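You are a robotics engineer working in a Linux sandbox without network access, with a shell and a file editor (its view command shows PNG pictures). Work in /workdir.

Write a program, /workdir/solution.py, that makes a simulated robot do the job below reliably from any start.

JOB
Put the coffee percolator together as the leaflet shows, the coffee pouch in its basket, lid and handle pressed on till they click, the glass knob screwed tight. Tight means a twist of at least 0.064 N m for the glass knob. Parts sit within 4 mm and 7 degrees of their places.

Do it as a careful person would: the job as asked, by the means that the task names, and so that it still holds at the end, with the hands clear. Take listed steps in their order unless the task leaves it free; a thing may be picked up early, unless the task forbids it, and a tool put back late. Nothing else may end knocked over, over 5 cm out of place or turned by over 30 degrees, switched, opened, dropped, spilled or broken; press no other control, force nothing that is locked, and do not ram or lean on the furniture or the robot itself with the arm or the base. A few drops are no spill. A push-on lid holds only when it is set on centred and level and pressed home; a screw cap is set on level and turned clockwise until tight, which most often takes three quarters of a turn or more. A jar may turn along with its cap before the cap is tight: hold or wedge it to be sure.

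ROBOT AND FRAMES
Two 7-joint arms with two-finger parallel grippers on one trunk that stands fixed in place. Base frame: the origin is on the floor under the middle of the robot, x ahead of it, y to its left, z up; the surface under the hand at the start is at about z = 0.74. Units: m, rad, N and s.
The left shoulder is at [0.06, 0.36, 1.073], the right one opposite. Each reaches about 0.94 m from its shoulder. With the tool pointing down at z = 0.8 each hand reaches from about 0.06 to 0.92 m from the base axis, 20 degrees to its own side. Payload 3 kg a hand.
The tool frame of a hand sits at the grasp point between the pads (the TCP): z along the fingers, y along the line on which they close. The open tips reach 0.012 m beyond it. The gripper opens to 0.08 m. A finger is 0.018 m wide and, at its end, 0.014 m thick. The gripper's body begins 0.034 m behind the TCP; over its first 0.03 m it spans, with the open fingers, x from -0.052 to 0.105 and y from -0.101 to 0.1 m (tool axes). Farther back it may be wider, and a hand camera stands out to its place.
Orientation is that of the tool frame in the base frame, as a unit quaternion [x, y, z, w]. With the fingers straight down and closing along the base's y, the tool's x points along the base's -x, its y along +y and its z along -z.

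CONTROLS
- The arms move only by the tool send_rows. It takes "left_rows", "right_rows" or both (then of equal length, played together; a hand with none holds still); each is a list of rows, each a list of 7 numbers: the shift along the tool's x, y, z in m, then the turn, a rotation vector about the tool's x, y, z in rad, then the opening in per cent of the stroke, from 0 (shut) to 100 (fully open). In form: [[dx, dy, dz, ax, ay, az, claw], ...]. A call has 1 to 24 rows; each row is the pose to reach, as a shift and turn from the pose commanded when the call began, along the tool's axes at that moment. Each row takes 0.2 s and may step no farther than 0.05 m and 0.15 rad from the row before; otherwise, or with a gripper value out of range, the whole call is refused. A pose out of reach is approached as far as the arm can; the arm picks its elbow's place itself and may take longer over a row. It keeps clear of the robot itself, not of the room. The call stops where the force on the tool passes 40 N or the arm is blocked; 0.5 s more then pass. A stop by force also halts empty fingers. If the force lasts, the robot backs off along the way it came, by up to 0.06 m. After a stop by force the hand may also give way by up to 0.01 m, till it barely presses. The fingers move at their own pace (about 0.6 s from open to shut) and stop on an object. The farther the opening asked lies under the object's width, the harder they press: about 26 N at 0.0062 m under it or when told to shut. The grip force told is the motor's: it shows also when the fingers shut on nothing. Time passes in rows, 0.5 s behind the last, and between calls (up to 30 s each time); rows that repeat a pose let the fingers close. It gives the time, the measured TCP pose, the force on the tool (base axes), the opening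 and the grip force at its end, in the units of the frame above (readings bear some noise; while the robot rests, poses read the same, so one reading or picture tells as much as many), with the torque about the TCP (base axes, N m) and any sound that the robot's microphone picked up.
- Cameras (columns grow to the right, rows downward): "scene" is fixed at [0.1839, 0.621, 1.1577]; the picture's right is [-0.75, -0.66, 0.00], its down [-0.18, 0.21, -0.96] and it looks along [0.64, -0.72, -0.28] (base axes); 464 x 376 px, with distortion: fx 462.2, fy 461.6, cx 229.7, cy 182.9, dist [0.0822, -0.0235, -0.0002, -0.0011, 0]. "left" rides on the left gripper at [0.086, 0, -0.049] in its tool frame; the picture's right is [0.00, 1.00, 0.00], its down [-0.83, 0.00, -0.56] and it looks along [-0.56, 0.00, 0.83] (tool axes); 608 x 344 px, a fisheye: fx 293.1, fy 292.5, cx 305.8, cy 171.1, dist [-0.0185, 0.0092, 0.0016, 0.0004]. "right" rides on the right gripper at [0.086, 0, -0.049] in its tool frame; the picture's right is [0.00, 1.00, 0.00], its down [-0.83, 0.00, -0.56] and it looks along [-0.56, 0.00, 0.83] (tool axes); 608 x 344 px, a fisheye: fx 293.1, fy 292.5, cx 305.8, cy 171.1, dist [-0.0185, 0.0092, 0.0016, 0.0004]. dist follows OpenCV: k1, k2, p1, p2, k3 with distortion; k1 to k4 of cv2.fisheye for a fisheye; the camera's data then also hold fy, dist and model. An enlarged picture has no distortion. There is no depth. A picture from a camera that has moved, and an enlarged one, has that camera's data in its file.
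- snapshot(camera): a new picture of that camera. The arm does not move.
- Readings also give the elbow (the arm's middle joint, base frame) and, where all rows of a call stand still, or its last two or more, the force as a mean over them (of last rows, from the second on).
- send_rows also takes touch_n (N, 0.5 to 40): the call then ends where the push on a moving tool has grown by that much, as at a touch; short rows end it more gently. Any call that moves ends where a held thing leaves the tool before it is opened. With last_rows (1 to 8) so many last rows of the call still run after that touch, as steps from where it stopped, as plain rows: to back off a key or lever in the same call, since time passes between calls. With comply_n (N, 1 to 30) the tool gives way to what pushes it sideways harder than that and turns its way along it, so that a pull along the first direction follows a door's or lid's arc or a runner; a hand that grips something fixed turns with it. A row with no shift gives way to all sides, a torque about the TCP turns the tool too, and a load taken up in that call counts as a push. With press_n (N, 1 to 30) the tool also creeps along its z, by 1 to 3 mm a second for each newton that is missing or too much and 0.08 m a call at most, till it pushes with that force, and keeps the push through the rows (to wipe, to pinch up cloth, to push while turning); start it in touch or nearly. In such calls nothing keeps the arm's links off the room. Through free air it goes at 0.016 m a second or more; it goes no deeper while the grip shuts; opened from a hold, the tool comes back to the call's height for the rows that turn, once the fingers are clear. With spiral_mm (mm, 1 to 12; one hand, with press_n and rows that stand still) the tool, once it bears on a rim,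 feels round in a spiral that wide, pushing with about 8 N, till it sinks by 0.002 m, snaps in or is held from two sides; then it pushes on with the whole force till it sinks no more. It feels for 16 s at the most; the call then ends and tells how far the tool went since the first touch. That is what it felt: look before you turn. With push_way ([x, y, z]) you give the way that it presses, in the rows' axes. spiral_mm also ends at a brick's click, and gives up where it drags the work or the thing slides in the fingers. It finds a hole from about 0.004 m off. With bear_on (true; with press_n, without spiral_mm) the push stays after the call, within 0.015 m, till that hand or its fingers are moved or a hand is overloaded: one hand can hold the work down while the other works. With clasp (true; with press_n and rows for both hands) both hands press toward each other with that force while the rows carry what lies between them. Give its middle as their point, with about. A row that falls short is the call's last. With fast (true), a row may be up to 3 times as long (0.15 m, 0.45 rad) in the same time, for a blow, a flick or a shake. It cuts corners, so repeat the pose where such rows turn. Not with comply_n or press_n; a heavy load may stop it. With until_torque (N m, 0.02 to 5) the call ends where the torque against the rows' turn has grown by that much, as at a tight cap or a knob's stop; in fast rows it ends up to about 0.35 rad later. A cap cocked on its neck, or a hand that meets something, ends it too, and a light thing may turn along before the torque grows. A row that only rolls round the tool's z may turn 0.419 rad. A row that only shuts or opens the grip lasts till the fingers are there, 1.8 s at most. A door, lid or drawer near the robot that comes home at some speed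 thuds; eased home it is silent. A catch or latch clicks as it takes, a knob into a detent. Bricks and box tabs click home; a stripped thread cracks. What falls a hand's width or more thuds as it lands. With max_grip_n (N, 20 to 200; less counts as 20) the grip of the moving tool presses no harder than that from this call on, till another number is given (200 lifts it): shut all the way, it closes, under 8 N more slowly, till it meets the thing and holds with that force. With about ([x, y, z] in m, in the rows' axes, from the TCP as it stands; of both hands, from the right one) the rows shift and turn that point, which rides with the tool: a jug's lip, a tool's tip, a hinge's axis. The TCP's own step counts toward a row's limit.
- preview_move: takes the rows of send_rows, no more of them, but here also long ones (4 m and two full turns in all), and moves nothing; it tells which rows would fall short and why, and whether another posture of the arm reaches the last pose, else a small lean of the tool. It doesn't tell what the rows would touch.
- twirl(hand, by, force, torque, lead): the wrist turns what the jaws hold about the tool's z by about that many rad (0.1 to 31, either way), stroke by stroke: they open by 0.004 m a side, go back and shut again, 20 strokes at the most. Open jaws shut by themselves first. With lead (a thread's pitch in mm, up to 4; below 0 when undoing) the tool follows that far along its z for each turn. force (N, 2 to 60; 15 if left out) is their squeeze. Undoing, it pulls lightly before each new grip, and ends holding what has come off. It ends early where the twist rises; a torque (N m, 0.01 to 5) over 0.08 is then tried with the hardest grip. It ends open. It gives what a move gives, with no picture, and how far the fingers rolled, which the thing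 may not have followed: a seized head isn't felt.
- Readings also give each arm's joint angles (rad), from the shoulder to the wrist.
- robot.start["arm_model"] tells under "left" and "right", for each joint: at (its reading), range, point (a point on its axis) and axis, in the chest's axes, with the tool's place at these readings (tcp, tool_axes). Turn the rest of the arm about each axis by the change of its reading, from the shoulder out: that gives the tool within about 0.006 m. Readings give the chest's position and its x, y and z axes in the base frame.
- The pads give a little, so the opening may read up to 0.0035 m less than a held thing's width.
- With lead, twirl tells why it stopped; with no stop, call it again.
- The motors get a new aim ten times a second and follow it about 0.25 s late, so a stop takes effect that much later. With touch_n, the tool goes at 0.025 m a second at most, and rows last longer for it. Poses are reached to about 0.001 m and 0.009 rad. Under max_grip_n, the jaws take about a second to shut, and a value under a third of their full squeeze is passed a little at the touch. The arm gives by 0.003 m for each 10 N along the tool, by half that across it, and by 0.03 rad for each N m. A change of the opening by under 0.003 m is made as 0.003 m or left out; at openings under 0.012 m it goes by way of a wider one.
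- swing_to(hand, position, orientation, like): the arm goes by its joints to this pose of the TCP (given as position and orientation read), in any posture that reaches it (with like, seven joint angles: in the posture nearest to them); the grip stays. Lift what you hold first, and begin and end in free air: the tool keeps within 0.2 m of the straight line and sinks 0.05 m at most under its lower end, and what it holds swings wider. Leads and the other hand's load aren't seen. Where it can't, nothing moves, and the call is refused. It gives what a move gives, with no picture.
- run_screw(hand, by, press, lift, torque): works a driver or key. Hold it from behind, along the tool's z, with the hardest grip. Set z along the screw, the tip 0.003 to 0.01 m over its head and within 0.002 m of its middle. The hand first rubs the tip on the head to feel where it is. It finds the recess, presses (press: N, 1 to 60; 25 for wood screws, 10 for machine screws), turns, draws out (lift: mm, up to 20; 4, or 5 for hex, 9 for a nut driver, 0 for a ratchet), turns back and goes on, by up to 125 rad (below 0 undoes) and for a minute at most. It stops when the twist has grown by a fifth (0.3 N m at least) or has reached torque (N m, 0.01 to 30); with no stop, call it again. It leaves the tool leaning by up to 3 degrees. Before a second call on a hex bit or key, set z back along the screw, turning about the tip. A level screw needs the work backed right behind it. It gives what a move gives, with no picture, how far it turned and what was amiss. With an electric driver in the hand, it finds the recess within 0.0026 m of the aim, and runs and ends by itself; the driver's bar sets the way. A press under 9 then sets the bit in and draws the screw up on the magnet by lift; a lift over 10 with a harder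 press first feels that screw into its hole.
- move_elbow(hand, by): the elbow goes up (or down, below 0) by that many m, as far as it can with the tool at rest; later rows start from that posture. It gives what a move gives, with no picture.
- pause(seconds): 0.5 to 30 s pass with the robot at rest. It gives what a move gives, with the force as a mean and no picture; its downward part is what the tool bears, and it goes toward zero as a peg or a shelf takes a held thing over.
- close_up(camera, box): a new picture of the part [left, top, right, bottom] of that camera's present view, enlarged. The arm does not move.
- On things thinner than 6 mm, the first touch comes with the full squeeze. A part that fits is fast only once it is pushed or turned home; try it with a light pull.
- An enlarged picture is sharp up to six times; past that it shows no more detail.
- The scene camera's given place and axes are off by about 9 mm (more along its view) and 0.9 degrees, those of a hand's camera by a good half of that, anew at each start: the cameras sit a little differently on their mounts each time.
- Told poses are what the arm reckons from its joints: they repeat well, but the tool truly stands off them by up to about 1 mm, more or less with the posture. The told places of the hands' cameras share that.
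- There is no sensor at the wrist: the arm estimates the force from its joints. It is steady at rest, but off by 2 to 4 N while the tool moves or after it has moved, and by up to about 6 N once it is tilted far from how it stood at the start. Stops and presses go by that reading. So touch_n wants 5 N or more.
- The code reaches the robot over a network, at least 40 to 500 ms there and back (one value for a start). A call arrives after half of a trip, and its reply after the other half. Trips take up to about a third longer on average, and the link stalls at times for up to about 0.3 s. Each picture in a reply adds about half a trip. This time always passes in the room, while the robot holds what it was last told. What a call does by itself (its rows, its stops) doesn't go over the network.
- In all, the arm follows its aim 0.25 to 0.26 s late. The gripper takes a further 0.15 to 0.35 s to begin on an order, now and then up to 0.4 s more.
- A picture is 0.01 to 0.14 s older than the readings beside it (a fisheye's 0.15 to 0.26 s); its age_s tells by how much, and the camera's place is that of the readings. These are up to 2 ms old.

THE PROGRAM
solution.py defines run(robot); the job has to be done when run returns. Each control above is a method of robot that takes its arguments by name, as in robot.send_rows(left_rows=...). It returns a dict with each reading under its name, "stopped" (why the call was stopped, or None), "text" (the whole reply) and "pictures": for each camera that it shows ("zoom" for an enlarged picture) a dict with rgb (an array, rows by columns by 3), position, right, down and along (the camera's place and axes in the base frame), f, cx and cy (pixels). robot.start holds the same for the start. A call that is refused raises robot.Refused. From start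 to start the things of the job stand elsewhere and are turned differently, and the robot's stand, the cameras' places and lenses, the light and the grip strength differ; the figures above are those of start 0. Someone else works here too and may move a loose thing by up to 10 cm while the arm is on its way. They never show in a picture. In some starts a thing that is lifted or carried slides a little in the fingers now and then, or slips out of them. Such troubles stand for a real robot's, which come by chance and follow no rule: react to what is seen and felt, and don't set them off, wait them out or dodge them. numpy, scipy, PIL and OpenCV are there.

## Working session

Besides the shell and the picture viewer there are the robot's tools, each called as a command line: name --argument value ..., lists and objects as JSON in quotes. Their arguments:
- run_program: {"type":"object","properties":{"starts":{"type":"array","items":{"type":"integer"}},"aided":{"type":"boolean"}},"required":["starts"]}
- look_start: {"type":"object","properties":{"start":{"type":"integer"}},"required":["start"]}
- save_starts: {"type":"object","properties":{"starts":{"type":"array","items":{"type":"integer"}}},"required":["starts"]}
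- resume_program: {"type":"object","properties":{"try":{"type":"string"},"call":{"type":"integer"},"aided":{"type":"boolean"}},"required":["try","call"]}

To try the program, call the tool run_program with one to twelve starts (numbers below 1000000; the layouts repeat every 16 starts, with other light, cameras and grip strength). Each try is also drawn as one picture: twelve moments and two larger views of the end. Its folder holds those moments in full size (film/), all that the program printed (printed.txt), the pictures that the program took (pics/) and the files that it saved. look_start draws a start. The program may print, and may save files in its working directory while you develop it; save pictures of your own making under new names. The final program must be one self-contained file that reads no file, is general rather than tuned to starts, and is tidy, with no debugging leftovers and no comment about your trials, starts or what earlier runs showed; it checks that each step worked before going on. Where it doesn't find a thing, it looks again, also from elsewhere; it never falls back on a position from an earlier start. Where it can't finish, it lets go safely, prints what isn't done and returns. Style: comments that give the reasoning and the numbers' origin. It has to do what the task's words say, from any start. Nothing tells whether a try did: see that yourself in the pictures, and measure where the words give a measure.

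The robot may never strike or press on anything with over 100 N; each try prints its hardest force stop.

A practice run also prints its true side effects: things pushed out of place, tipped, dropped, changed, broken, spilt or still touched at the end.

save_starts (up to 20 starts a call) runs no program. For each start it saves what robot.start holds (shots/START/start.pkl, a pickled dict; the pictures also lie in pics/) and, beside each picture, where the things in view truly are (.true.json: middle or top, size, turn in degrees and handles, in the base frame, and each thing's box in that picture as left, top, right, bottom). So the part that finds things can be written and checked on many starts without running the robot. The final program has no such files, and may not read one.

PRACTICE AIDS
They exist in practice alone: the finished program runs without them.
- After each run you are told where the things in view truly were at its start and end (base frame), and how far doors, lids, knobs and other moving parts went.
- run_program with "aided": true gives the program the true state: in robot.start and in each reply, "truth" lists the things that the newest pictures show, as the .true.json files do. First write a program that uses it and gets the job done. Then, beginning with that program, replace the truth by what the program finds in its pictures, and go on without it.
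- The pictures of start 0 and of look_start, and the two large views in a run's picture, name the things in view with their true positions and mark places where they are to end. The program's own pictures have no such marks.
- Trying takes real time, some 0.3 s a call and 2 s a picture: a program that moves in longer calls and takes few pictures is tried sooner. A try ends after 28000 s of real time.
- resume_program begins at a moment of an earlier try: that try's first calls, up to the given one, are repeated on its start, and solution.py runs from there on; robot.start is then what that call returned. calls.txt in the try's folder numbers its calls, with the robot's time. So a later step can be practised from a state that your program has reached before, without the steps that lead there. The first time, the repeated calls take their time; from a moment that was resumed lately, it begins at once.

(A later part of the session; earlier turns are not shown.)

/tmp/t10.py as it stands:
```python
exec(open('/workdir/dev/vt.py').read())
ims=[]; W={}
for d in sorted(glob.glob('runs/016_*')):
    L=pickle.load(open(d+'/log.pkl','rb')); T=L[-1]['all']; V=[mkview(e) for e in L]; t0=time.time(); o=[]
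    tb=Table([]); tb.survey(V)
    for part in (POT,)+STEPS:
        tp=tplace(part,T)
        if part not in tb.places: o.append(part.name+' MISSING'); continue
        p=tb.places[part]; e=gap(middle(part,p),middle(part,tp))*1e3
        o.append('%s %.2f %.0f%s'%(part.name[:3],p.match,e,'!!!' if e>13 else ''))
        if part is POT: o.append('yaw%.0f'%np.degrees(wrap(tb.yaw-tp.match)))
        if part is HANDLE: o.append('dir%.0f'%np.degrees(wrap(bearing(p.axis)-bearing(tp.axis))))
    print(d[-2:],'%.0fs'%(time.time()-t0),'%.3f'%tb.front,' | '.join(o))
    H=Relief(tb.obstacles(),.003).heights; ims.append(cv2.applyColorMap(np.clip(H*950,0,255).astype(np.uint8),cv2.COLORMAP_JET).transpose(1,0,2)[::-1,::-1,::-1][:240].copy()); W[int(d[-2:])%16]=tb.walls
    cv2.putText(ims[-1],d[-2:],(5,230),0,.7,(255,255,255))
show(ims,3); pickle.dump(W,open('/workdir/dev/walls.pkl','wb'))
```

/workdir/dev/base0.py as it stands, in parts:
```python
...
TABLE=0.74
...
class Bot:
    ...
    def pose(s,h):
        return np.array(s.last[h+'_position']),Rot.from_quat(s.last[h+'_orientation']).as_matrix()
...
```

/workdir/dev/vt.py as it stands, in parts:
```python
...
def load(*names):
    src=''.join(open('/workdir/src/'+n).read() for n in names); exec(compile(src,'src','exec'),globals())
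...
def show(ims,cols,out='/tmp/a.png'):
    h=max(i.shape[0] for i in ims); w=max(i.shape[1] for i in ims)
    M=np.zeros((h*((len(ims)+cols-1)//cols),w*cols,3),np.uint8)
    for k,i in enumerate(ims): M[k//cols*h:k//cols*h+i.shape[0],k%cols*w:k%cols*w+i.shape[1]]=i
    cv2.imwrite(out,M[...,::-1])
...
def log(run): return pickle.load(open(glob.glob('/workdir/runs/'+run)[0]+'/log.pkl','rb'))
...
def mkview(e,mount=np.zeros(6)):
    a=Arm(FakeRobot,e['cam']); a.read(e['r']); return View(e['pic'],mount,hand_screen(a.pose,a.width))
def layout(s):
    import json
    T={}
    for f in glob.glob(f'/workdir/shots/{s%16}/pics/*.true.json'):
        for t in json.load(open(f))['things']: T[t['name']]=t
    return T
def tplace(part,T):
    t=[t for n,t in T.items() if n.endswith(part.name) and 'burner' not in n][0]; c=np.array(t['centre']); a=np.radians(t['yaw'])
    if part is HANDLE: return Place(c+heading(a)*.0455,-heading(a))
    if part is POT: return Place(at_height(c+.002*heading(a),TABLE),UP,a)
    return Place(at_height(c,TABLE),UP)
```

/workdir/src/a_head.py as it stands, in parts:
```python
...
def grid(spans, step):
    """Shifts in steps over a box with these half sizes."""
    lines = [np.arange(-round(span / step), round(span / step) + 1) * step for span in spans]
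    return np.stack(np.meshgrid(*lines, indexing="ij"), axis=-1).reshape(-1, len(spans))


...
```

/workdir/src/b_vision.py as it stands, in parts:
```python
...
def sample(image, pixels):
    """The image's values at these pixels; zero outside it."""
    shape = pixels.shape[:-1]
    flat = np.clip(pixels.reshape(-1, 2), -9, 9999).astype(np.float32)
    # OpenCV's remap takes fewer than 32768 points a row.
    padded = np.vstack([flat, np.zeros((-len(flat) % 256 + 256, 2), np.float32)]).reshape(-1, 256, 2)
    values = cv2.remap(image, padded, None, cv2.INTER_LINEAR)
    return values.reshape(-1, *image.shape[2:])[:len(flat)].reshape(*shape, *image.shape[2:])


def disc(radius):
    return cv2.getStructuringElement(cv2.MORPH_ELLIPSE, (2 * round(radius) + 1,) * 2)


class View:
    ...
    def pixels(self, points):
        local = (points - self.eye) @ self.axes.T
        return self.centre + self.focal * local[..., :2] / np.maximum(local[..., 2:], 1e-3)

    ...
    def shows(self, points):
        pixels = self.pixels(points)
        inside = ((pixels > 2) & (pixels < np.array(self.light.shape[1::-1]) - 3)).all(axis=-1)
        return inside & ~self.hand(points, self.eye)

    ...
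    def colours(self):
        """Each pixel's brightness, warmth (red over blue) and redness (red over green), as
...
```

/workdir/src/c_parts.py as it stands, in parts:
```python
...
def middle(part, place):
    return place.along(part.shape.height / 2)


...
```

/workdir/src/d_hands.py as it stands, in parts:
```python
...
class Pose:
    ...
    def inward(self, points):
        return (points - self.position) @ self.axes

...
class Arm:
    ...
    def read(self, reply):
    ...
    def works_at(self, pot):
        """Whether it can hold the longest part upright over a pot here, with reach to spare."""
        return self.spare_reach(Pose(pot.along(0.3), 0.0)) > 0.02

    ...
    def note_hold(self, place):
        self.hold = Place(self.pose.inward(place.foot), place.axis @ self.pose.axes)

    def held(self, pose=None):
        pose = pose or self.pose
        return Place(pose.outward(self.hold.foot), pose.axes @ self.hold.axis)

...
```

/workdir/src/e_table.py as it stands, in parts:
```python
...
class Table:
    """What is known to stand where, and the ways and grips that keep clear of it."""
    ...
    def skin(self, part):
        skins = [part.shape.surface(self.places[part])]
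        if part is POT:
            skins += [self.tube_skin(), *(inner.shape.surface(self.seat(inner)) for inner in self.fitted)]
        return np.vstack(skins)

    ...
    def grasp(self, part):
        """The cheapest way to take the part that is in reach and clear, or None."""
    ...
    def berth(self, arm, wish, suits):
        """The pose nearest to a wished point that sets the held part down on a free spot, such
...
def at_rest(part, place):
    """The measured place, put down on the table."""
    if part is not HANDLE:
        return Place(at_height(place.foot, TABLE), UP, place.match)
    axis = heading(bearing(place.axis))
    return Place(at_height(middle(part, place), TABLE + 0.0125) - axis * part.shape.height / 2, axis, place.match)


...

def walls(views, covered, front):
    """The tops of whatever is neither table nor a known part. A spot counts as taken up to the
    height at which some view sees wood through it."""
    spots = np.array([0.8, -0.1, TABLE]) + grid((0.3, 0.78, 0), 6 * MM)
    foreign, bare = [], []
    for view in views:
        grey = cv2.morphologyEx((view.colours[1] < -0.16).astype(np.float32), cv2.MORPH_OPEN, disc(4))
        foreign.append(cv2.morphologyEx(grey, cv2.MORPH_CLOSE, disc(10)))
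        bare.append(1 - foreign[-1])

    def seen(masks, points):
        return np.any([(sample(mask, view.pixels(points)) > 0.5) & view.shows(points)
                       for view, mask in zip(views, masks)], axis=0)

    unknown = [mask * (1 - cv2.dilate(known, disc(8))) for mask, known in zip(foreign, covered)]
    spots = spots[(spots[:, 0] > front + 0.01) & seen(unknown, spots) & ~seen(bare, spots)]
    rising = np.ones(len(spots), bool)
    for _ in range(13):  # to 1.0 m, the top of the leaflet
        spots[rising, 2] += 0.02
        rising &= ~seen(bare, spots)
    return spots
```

View /tmp/a.png

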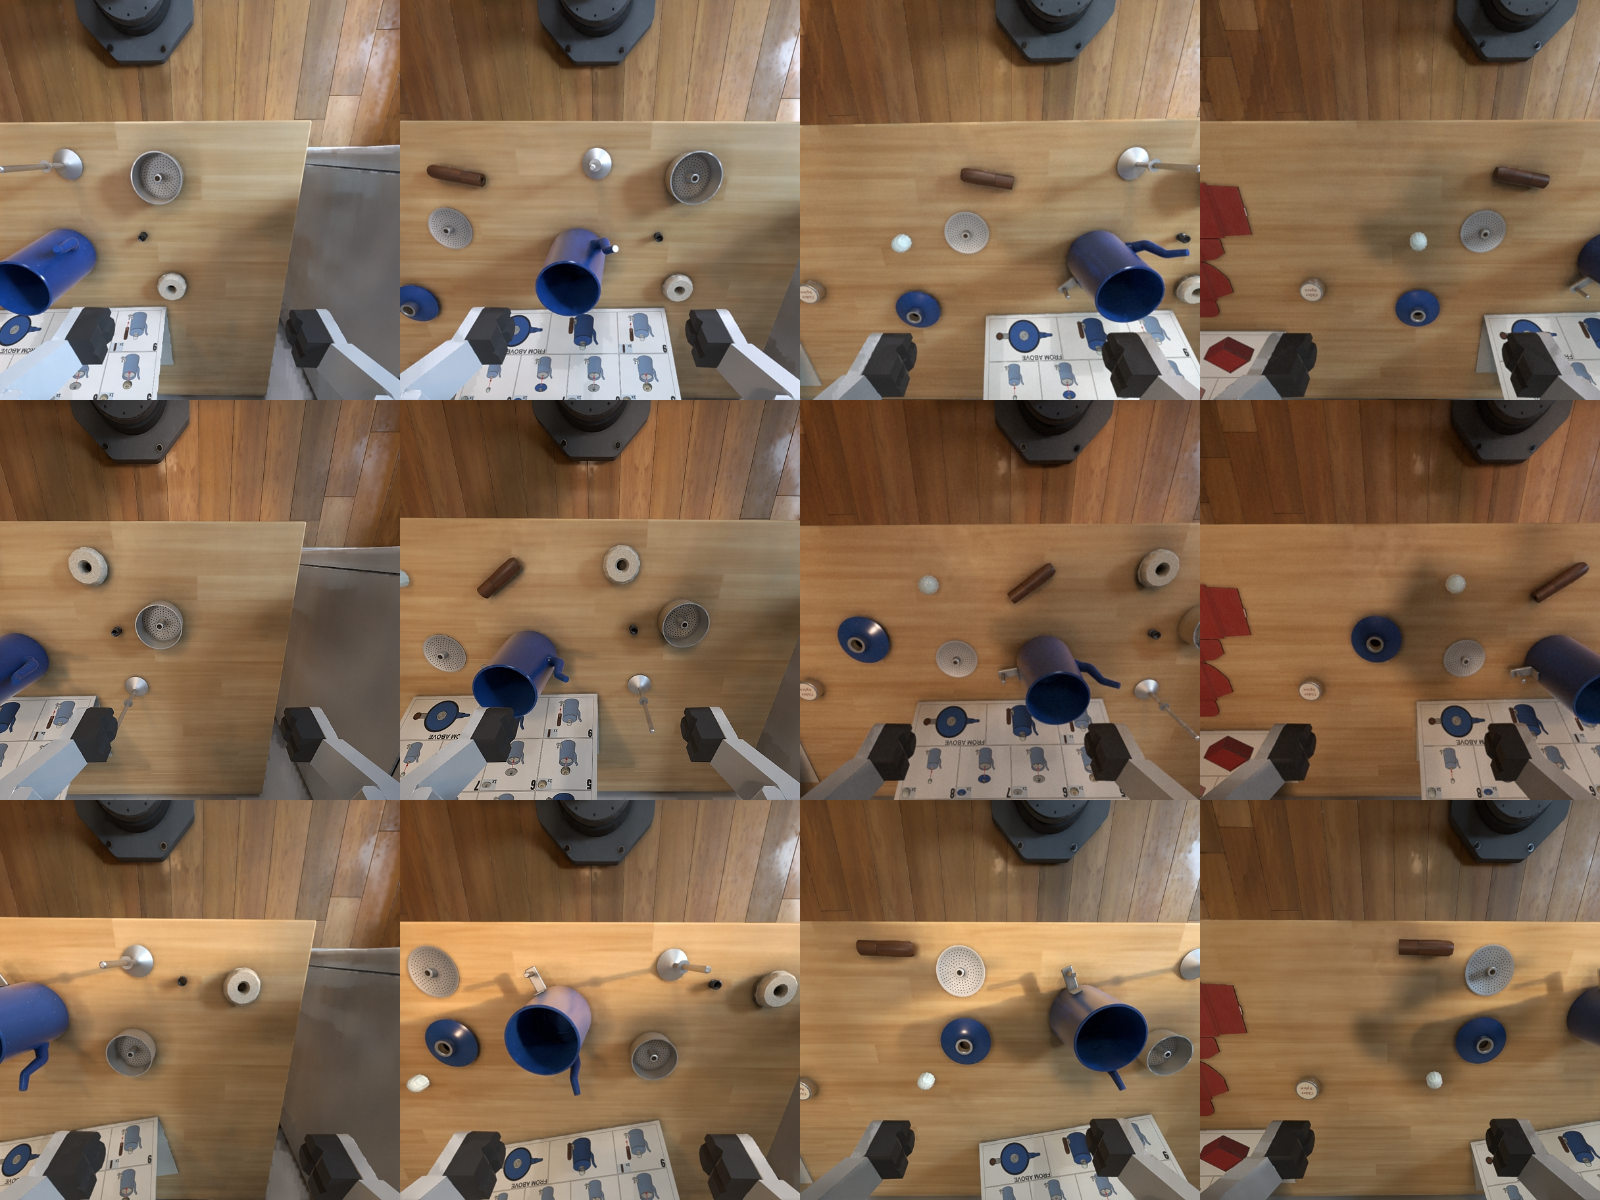

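```bash
cd /workdir && sed -i 's/\[:len(flat)\].reshape(\*shape, \*image.shape\[2:\])/[:len(flat)].reshape(shape + image.shape[2:])/' src/b_vision.py && wc -l src/* && python3 /tmp/t10.py
```

```text
   92 src/a_head.py
  258 src/b_vision.py
  135 src/c_parts.py
  259 src/d_hands.py
  241 src/e_table.py
  985 total
17 6s 0.529 pot 0.56 4 | yaw-5 | ste 0.75 10 | spr 0.55 17!!! | bas 0.85 5 | pou 0.66 7 | pla 0.87 10 | lid 0.85 10 | kno 0.93 5 | han 0.81 6 | dir-180
19 5s 0.531 pot 0.66 2 | yaw-1 | ste 0.82 4 | spr 0.55 3 | bas 0.81 1 | pou 0.67 2 | pla 0.84 5 | lid 0.95 4 | kno 0.93 4 | han 0.68 3 | dir-0
20 6s 0.527 pot 0.60 9 | yaw2 | ste 0.62 3 | spr 0.63 13 | bas 0.63 2 | pou 0.73 8 | pla 0.86 12 | lid 0.98 10 | kno 0.96 12 | han 0.43 13 | dir5
21 6s 0.531 pot 0.67 7 | yaw1 | ste 0.72 3 | spr 0.62 4 | bas 0.76 4 | pou 0.71 5 | pla 0.89 5 | lid 0.99 8 | kno 0.94 6 | han 0.88 5 | dir-1
23 6s 0.532 pot 0.60 3 | yaw3 | ste 0.70 9 | spr 0.54 3 | bas 0.75 4 | pou 0.53 3 | pla 0.88 2 | lid 0.95 3 | kno 0.97 3 | han 0.86 3 | dir0
24 6s 0.529 pot 0.64 4 | yaw2 | ste 0.63 8 | spr 0.60 3 | bas 0.64 5 | pou 0.72 10 | pla 0.79 3 | lid 0.97 2 | kno 0.72 6 | han 0.76 1 | dir-1
25 6s 0.531 pot 0.62 3 | yaw1 | ste 0.69 2 | spr 0.52 7 | bas 0.71 6 | pou 0.60 1 | pla 0.81 3 | lid 0.98 3 | kno 0.98 6 | han 0.81 3 | dir0
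27 6s 0.531 pot 0.61 6 | yaw1 | ste 0.73 3 | spr 0.66 2 | bas 0.71 2 | pou 0.68 4 | pla 0.93 1 | lid 0.96 5 | kno 0.86 5 | han 0.67 5 | dir-179
28 5s 0.528 pot 0.68 2 | yaw1 | ste 0.78 5 | spr 0.59 2 | bas 0.61 5 | pou 0.41 11 | pla 0.78 5 | lid 0.98 6 | kno 0.99 7 | han 0.94 6 | dir-1
29 5s 0.529 pot 0.62 1 | yaw1 | ste 0.68 2 | spr 0.50 3 | bas 0.62 6 | pou 0.68 7 | pla 0.85 7 | lid 0.95 7 | kno 0.88 1 | han 0.42 8 | dir175
30 5s 0.526 pot 0.61 6 | yaw0 | ste 0.75 2 | spr 0.68 6 | bas 0.69 4 | pou 0.66 6 | pla 0.87 6 | lid 0.95 5 | kno 0.97 5 | han 0.73 5 | dir-1
31 6s 0.536 pot 0.47 12 | yaw-1 | ste 0.73 6 | spr 0.56 7 | bas 0.71 8 | pou 0.40 6 | pla 0.76 7 | lid 0.92 7 | kno 0.98 7 | han 0.67 5 | dir-178
```

View /tmp/a.png

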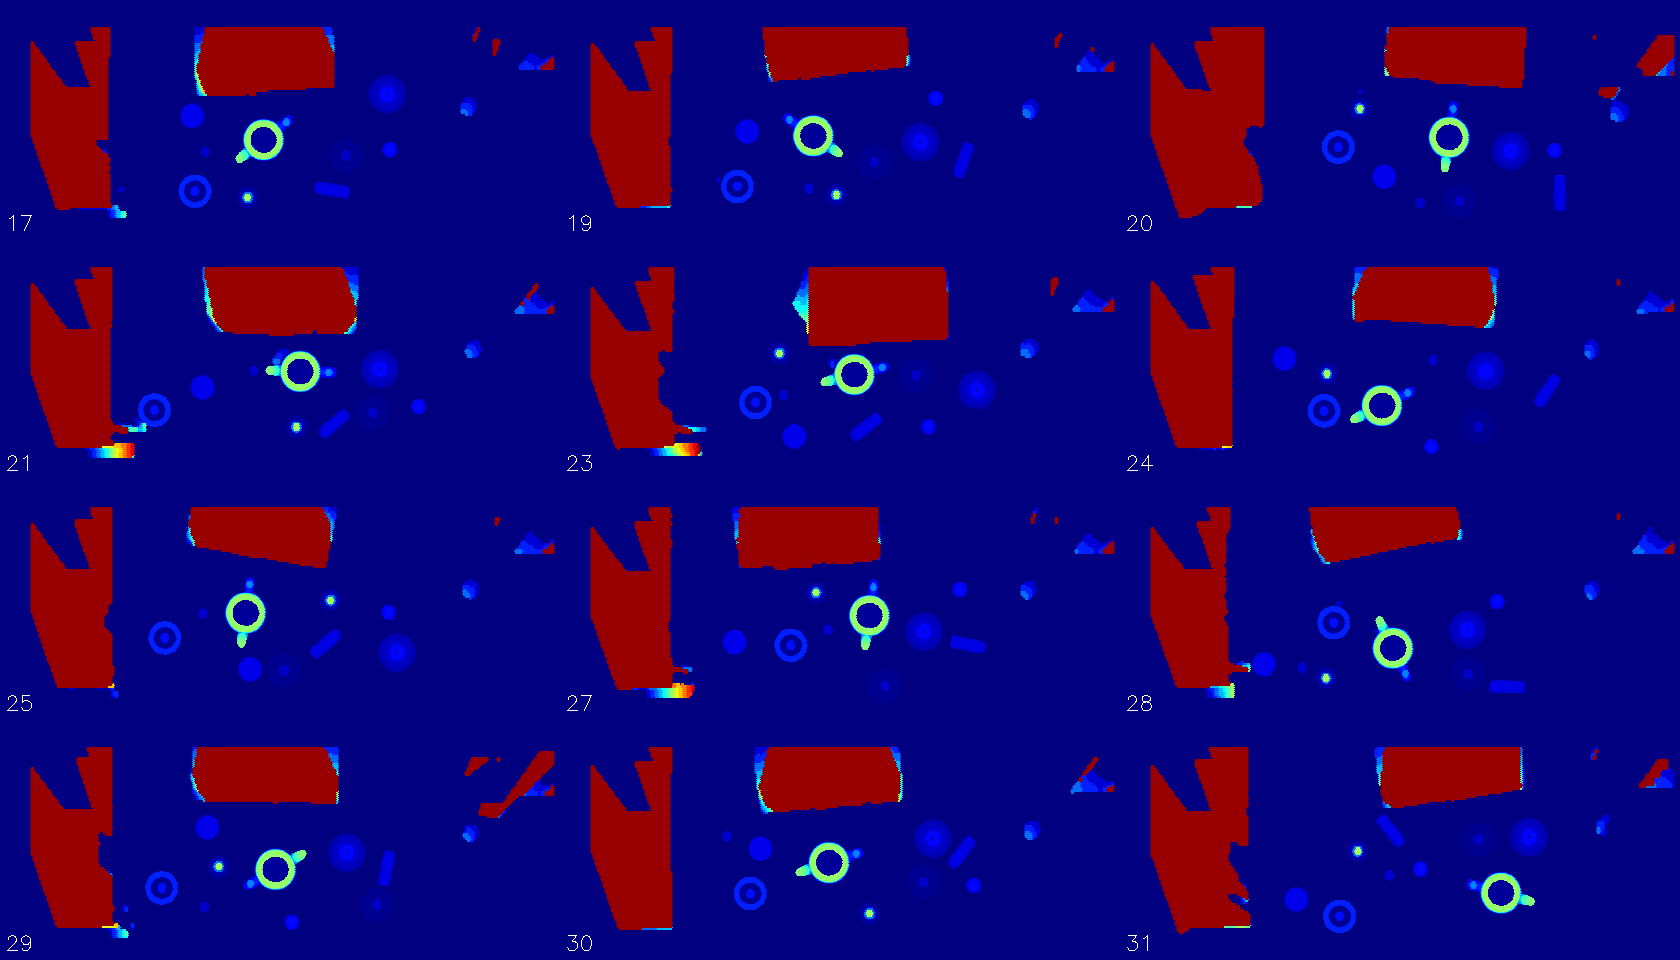

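```bash
cd /workdir && cat > /tmp/t11.py <<'E'
exec(open('/workdir/dev/vt.py').read())
ims=[]
for s in (21,23,28,31):
    L=log('016_start%d'%s); v=mkview(L[0]); w=v.colours[1]
    ims.append(cv2.resize(v.picture['rgb'],(400,400)))
    m=np.zeros(w.shape+(3,),np.uint8); m[w<-.16]=(0,0,255); m[w<-.25]=(0,200,0); m[w<-.35]=(255,255,0); m[w<-.5]=(255,0,0)
    ims.append(cv2.resize(m,(400,400)))
show(ims,4)
E
python3 /tmp/t11.py
```

```text
(no output)
```

View /tmp/a.png

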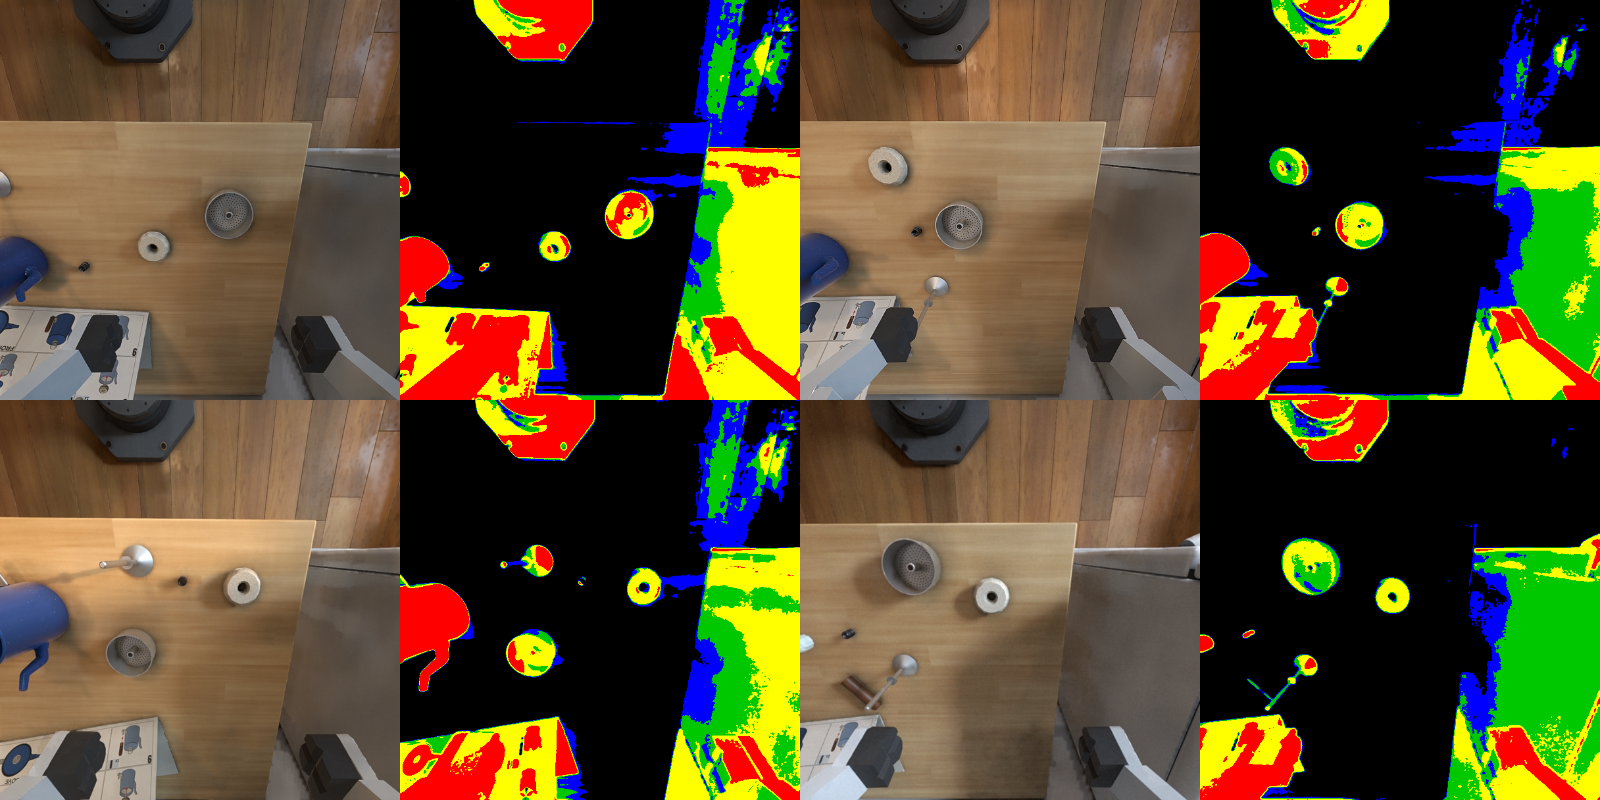

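```bash
cd /workdir && python3 - <<'E'
p='src/e_table.py'; s=open(p).read()
old=s[s.index('def walls(views'):]
s=s.replace(old,'''def walls(views, covered, front):
    """The tops of whatever is neither table nor a known part. Each such patch counts as a convex
    block, as high as the level at which the views see wood through it."""
    # The table's sheen is up to 0.25 less warm than the rest of it; paper and steel are greyer.
    grey = [cv2.morphologyEx((view.colours[1] < -0.25).astype(np.float32), cv2.MORPH_OPEN, disc(4)) for view in views]
    unknown = [mask * (1 - cv2.dilate(known, disc(8))) for mask, known in zip(grey, covered)]
    bare = [1 - cv2.morphologyEx(mask, cv2.MORPH_CLOSE, disc(10)) for mask in grey]

    def seen(masks, points):
        return np.any([(sample(mask, view.pixels(points)) > 0.5) & view.shows(points)
                       for view, mask in zip(views, masks)], axis=0)

    spots = np.array([0.8, -0.1, TABLE]) + grid((0.3, 0.78, 0), 6 * MM)
    rising = (spots[:, 0] > front + 0.01) & seen(unknown, spots) & ~seen(bare, spots)
    taken = rising.astype(np.uint8).reshape(len(np.unique(spots[:, 0])), -1)
    for _ in range(13):  # to 1.0 m, the top of the leaflet
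        spots[rising, 2] += 0.02
        rising[rising] = ~seen(bare, spots[rising])
    for outline in cv2.findContours(taken, cv2.RETR_EXTERNAL, cv2.CHAIN_APPROX_SIMPLE)[0]:
        inside = cv2.fillConvexPoly(np.zeros_like(taken), cv2.convexHull(outline), 1).ravel() > 0
        spots[inside, 2] = spots[inside, 2].max()
    return spots[spots[:, 2] > TABLE]
''')
open(p,'w').write(s)
E
python3 /tmp/t10.py | cut -c1-60
cat > /tmp/t12.py <<'E'
exec(open('/workdir/dev/vt.py').read())
W=pickle.load(open('/workdir/dev/walls.pkl','rb'))
def desc(g): return 'None' if g is None else '%s%s t%.0f r%.0f y%.0f c%.1f'%(g.arm.name[0],'' if g.direct else '*',np.degrees(g.pose.tilt),np.degrees(g.pose.roll),np.degrees(g.pose.yaw),g.cost)
def take(tb,part,g):
    a=g.arm; a.pose=g.pose; a.part,a.taken,a.load=part,g.pose,g.pose.inward(tb.skin(part)); a.note_hold(tb.places.pop(part)); return a
for s in range(16):
    T=layout(s); arms=[Arm(FakeRobot,h) for h in('left','right')]; tb=Table(arms); tb.front=.53; t0=time.time()
    for a in arms: a.calibrated=True
    tb.walls=W.get(s,np.zeros((0,3)))
    for part in (POT,)+STEPS: tb.places[part]=tplace(part,T)
    tb.yaw=tb.places[POT].match
    def roomy(t): return all(a.works_at(t.places[POT]) for a in arms) and all((g:=t.grasp(p)) and g.cost<18 for p in STEPS)
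    o=[]
    if not roomy(tb):
        g=tb.grasp(POT); o.append('pot '+desc(g)); old=tb.places[POT]; a=take(tb,POT,g); b=tb.berth(a,np.array([.64,0]),roomy)
        tb.places[POT]=at_rest(POT,a.held(b)) if b else old; o.append('-> %s'%(tb.places[POT].foot[:2].round(3) if b else 'NONE')); a.part=None
    o.append('(%.0fs)'%(time.time()-t0))
    for part in STEPS:
        for k in range(3):
            g=tb.grasp(part); o.append(('| '+part.name[:3] if k==0 else '')+' '+desc(g))
            if g is None or g.direct: break
            old=tb.places[part]; a=take(tb,part,g); b=tb.berth(a,middle(part,old),lambda t:(h:=t.grasp(part)) and h.direct and h.cost<2.5); a.part=None
            tb.places[part]=at_rest(part,a.held(b)) if b else old; o.append('->%.2f'%gap(middle(part,old),middle(part,tb.places[part])) if b else '->NONE')
            if not b: break
        tb.places.pop(part); tb.fitted.append(part)
    print(s,*o,'(%.0fs)'%(time.time()-t0),flush=True)
E
timeout 550 python3 /tmp/t12.py
```

```text
17 6s 0.529 pot 0.56 4 | yaw-5 | ste 0.75 10 | spr 0.55 17!!
19 5s 0.531 pot 0.66 2 | yaw-1 | ste 0.82 4 | spr 0.55 3 | b
20 6s 0.527 pot 0.60 9 | yaw2 | ste 0.62 3 | spr 0.63 13 | b
21 6s 0.531 pot 0.67 7 | yaw1 | ste 0.72 3 | spr 0.62 4 | ba
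23 6s 0.532 pot 0.60 3 | yaw3 | ste 0.70 9 | spr 0.54 3 | ba
24 6s 0.529 pot 0.64 4 | yaw2 | ste 0.63 8 | spr 0.60 3 | ba
25 6s 0.531 pot 0.62 3 | yaw1 | ste 0.69 2 | spr 0.52 7 | ba
27 6s 0.531 pot 0.61 6 | yaw1 | ste 0.73 3 | spr 0.66 2 | ba
28 5s 0.528 pot 0.68 2 | yaw1 | ste 0.78 5 | spr 0.59 2 | ba
29 6s 0.529 pot 0.62 1 | yaw1 | ste 0.68 2 | spr 0.50 3 | ba
30 6s 0.526 pot 0.61 6 | yaw0 | ste 0.75 2 | spr 0.68 6 | ba
31 6s 0.536 pot 0.47 12 | yaw-1 | ste 0.73 6 | spr 0.56 7 | 
0 (0s) | ste l t0 r0 y-13 c0.0 | spr l t0 r0 y-64 c0.2 | bas l* t26 r0 y-17 c9.2 ->0.05  l t0 r0 y-3 c1.9 | pou l* t18 r0 y-8 c7.6 ->0.02  l t0 r0 y-8 c1.2 | pla r t0 r0 y0 c0.0 | lid r t0 r0 y4 c0.0 | kno r t0 r0 y-8 c0.0 | han r* t18 r-11 y76 c12.9 ->0.06  r t0 r0 y109 c2.2 (4s)
1 pot r t0 r-3 y-49 c0.9 -> [ 0.69 -0.03] (0s) | ste r t0 r0 y36 c1.0 | spr l t0 r0 y-63 c0.2 | bas l t0 r0 y-17 c0.0 | pou l* t18 r0 y-27 c7.8 ->0.02  l t0 r0 y-12 c1.7 | pla r t0 r0 y-22 c0.2 | lid r* t26 r0 y-2 c9.3 ->0.06  r t0 r0 y-2 c1.5 | kno r t0 r0 y-3 c0.0 | han r t0 r0 y80 c0.4 (2s)
2 pot r t0 r3 y25 c0.5 -> NONE (4s) | ste l t0 r0 y-21 c0.0 | spr None | bas l t0 r0 y-11 c0.0 | pou l t0 r0 y-43 c0.1 | pla r t0 r0 y-7 c0.2 | lid r t0 r0 y8 c0.5 | kno r t0 r0 y9 c0.0 | han r t0 r0 y-23 c0.1 (4s)
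3 pot l t0 r-3 y-100 c1.0 -> [ 0.705 -0.015] (1s) | ste l t0 r0 y-22 c0.1 | spr l* t26 r0 y-30 c11.3 ->0.04  l t0 r0 y-29 c1.0 | bas l t0 r0 y-11 c0.0 | pou l t0 r0 y-11 c0.0 | pla r t0 r0 y92 c1.4 | lid r t0 r0 y5 c0.0 | kno r* t26 r0 y1 c9.1 ->0.06  r t0 r0 y1 c1.6 | han r t0 r0 y-19 c0.1 (3s)
4 pot r t0 r3 y11 c0.5 -> [0.615 0.075] (0s) | ste l* t34 r0 y-20 c9.1 ->0.09  l t0 r0 y-25 c1.8 | spr l t0 r0 y-43 c0.0 | bas l t0 r0 y-154 c0.7 | pou r* t18 r0 y74 c8.8 ->0.01  r t0 r0 y118 c1.5 | pla r t0 r0 y12 c0.0 | lid r t0 r0 y-3 c0.0 | kno r t0 r0 y-14 c0.0 | han r t0 r0 y-5 c0.1 (4s)
5 pot r t0 r-3 y-12 c0.6 -> [0.615 0.015] (0s) | ste l t0 r0 y-40 c0.0 | spr l* t10 r0 y-25 c11.6 ->0.04  l t0 r0 y-24 c2.2 | bas l t0 r0 y-4 c0.0 | pou l t0 r0 y-15 c0.0 | pla r t0 r0 y2 c0.0 | lid r t0 r0 y0 c0.0 | kno r t0 r0 y-10 c0.0 | han r t0 r0 y-49 c0.3 (1s)
6 (0s) | ste r t0 r0 y22 c1.6 | spr l t0 r0 y-155 c2.4 | bas l t0 r0 y-8 c0.0 | pou l t0 r0 y-6 c0.0 | pla r t0 r0 y-4 c0.0 | lid r t0 r0 y8 c0.0 | kno r t0 r0 y78 c0.3 | han r* t26 r0 y31 c9.8 ->0.04  r t0 r0 y-79 c2.2 (6s)
7 pot r t0 r-3 y4 c0.5 -> [ 0.66  -0.015] (1s) | ste l* t18 r0 y-16 c8.3 ->0.04  l t0 r0 y-15 c1.8 | spr l t0 r0 y-126 c3.5 | bas l t0 r0 y1 c0.1 | pou l* t34 r0 y-28 c12.0 ->0.15  l t0 r0 y-127 c1.5 | pla r t0 r0 y6 c0.0 | lid r t0 r0 y-9 c0.0 | kno r t0 r0 y4 c0.0 | han r* t18 r-11 y98 c11.7 ->0.03  r t0 r0 y33 c0.1 (6s)
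8 (0s) | ste l t0 r0 y-15 c0.1 | spr r* t10 r0 y15 c7.6 ->0.02  r t0 r0 y15 c1.4 | bas l t0 r0 y-77 c0.3 | pou l t0 r0 y-5 c1.8 | pla r t0 r0 y7 c0.0 | lid r t0 r0 y3 c0.0 | kno l t0 r0 y-45 c0.0 | han r t0 r0 y-33 c0.1 (1s)
9 pot l t0 r3 y37 c1.0 -> [0.63 0.15] (0s) | ste r t0 r0 y11 c1.3 | spr l t0 r0 y-29 c1.5 | bas l t0 r0 y24 c0.2 | pou r t0 r0 y80 c1.2 | pla l t0 r0 y-38 c0.0 | lid r t0 r0 y-5 c0.0 | kno r t0 r0 y-2 c0.0 | han r t0 r0 y131 c0.6 (1s)
10 pot r t0 r-3 y6 c0.5 -> [ 0.72 -0.  ] (0s) | ste l t0 r0 y-15 c0.0 | spr l t0 r0 y-6 c0.0 | bas r* t26 r0 y-11 c9.5 ->0.05  r t0 r0 y30 c1.0 | pou l t0 r0 y-60 c0.2 | pla r t0 r0 y0 c0.0 | lid r t0 r0 y4 c0.0 | kno r t0 r0 y-7 c0.0 | han r t0 r0 y-71 c1.8 (1s)
11 pot r t0 r3 y16 c0.5 -> [ 0.615 -0.03 ] (1s) | ste l* t34 r0 y-24 c9.6 ->0.07  l t0 r0 y-25 c1.8 | spr l t0 r0 y-194 c5.5 | bas l t0 r0 y-98 c0.4 | pou l t0 r0 y-9 c0.0 | pla r t0 r0 y33 c0.1 | lid r t0 r0 y4 c0.0 | kno r* t18 r0 y-5 c7.7 ->0.02  r t0 r0 y-4 c1.7 | han r t0 r0 y-102 c0.5 (3s)
12 (0s) | ste l t0 r0 y-21 c0.0 | spr l t0 r0 y-13 c0.0 | bas l t0 r0 y-18 c0.0 | pou l t0 r0 y-47 c0.2 | pla r t0 r0 y10 c0.0 | lid r t0 r0 y8 c0.0 | kno r t0 r0 y1 c1.0 | han r t0 r0 y-91 c0.5 (1s)
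13 pot r t0 r3 y25 c0.5 -> [0.645 0.   ] (0s) | ste l t0 r0 y-19 c0.0 | spr l t0 r0 y-64 c0.2 | bas l t0 r0 y-6 c0.0 | pou l* t26 r0 y-14 c9.2 ->0.06  l t0 r0 y-15 c1.3 | pla r t0 r0 y1 c0.0 | lid r t0 r0 y8 c0.0 | kno r t0 r0 y57 c3.2 | han r t0 r0 y-6 c0.0 (2s)
14 pot r t0 r-3 y-20 c0.7 -> [0.645 0.   ] (0s) | ste l t0 r0 y-43 c0.0 | spr l* t10 r0 y-6 c7.4 ->0.01  l t0 r0 y-5 c1.8 | bas l t0 r0 y1 c0.1 | pou l t0 r0 y-14 c1.1 | pla r t0 r0 y4 c0.0 | lid r t0 r0 y2 c1.3 | kno r t0 r0 y-9 c0.0 | han r t0 r0 y-36 c0.2 (1s)
15 pot r t0 r3 y-0 c0.5 -> NONE (8s) | ste l* t10 r0 y-22 c6.9 ->0.06  r t0 r0 y29 c1.8 | spr r t0 r0 y57 c0.2 | bas r t0 r0 y42 c0.0 | pou l* t0 r0 y-10 c6.0 ->0.07  r t0 r0 y47 c1.8 | pla r t0 r0 y-10 c0.9 | lid r t0 r0 y-6 c1.2 | kno r t0 r0 y20 c0.0 | han r* t34 r11 y8 c13.6 ->0.08  r t0 r0 y-84 c2.4 (22s)
```

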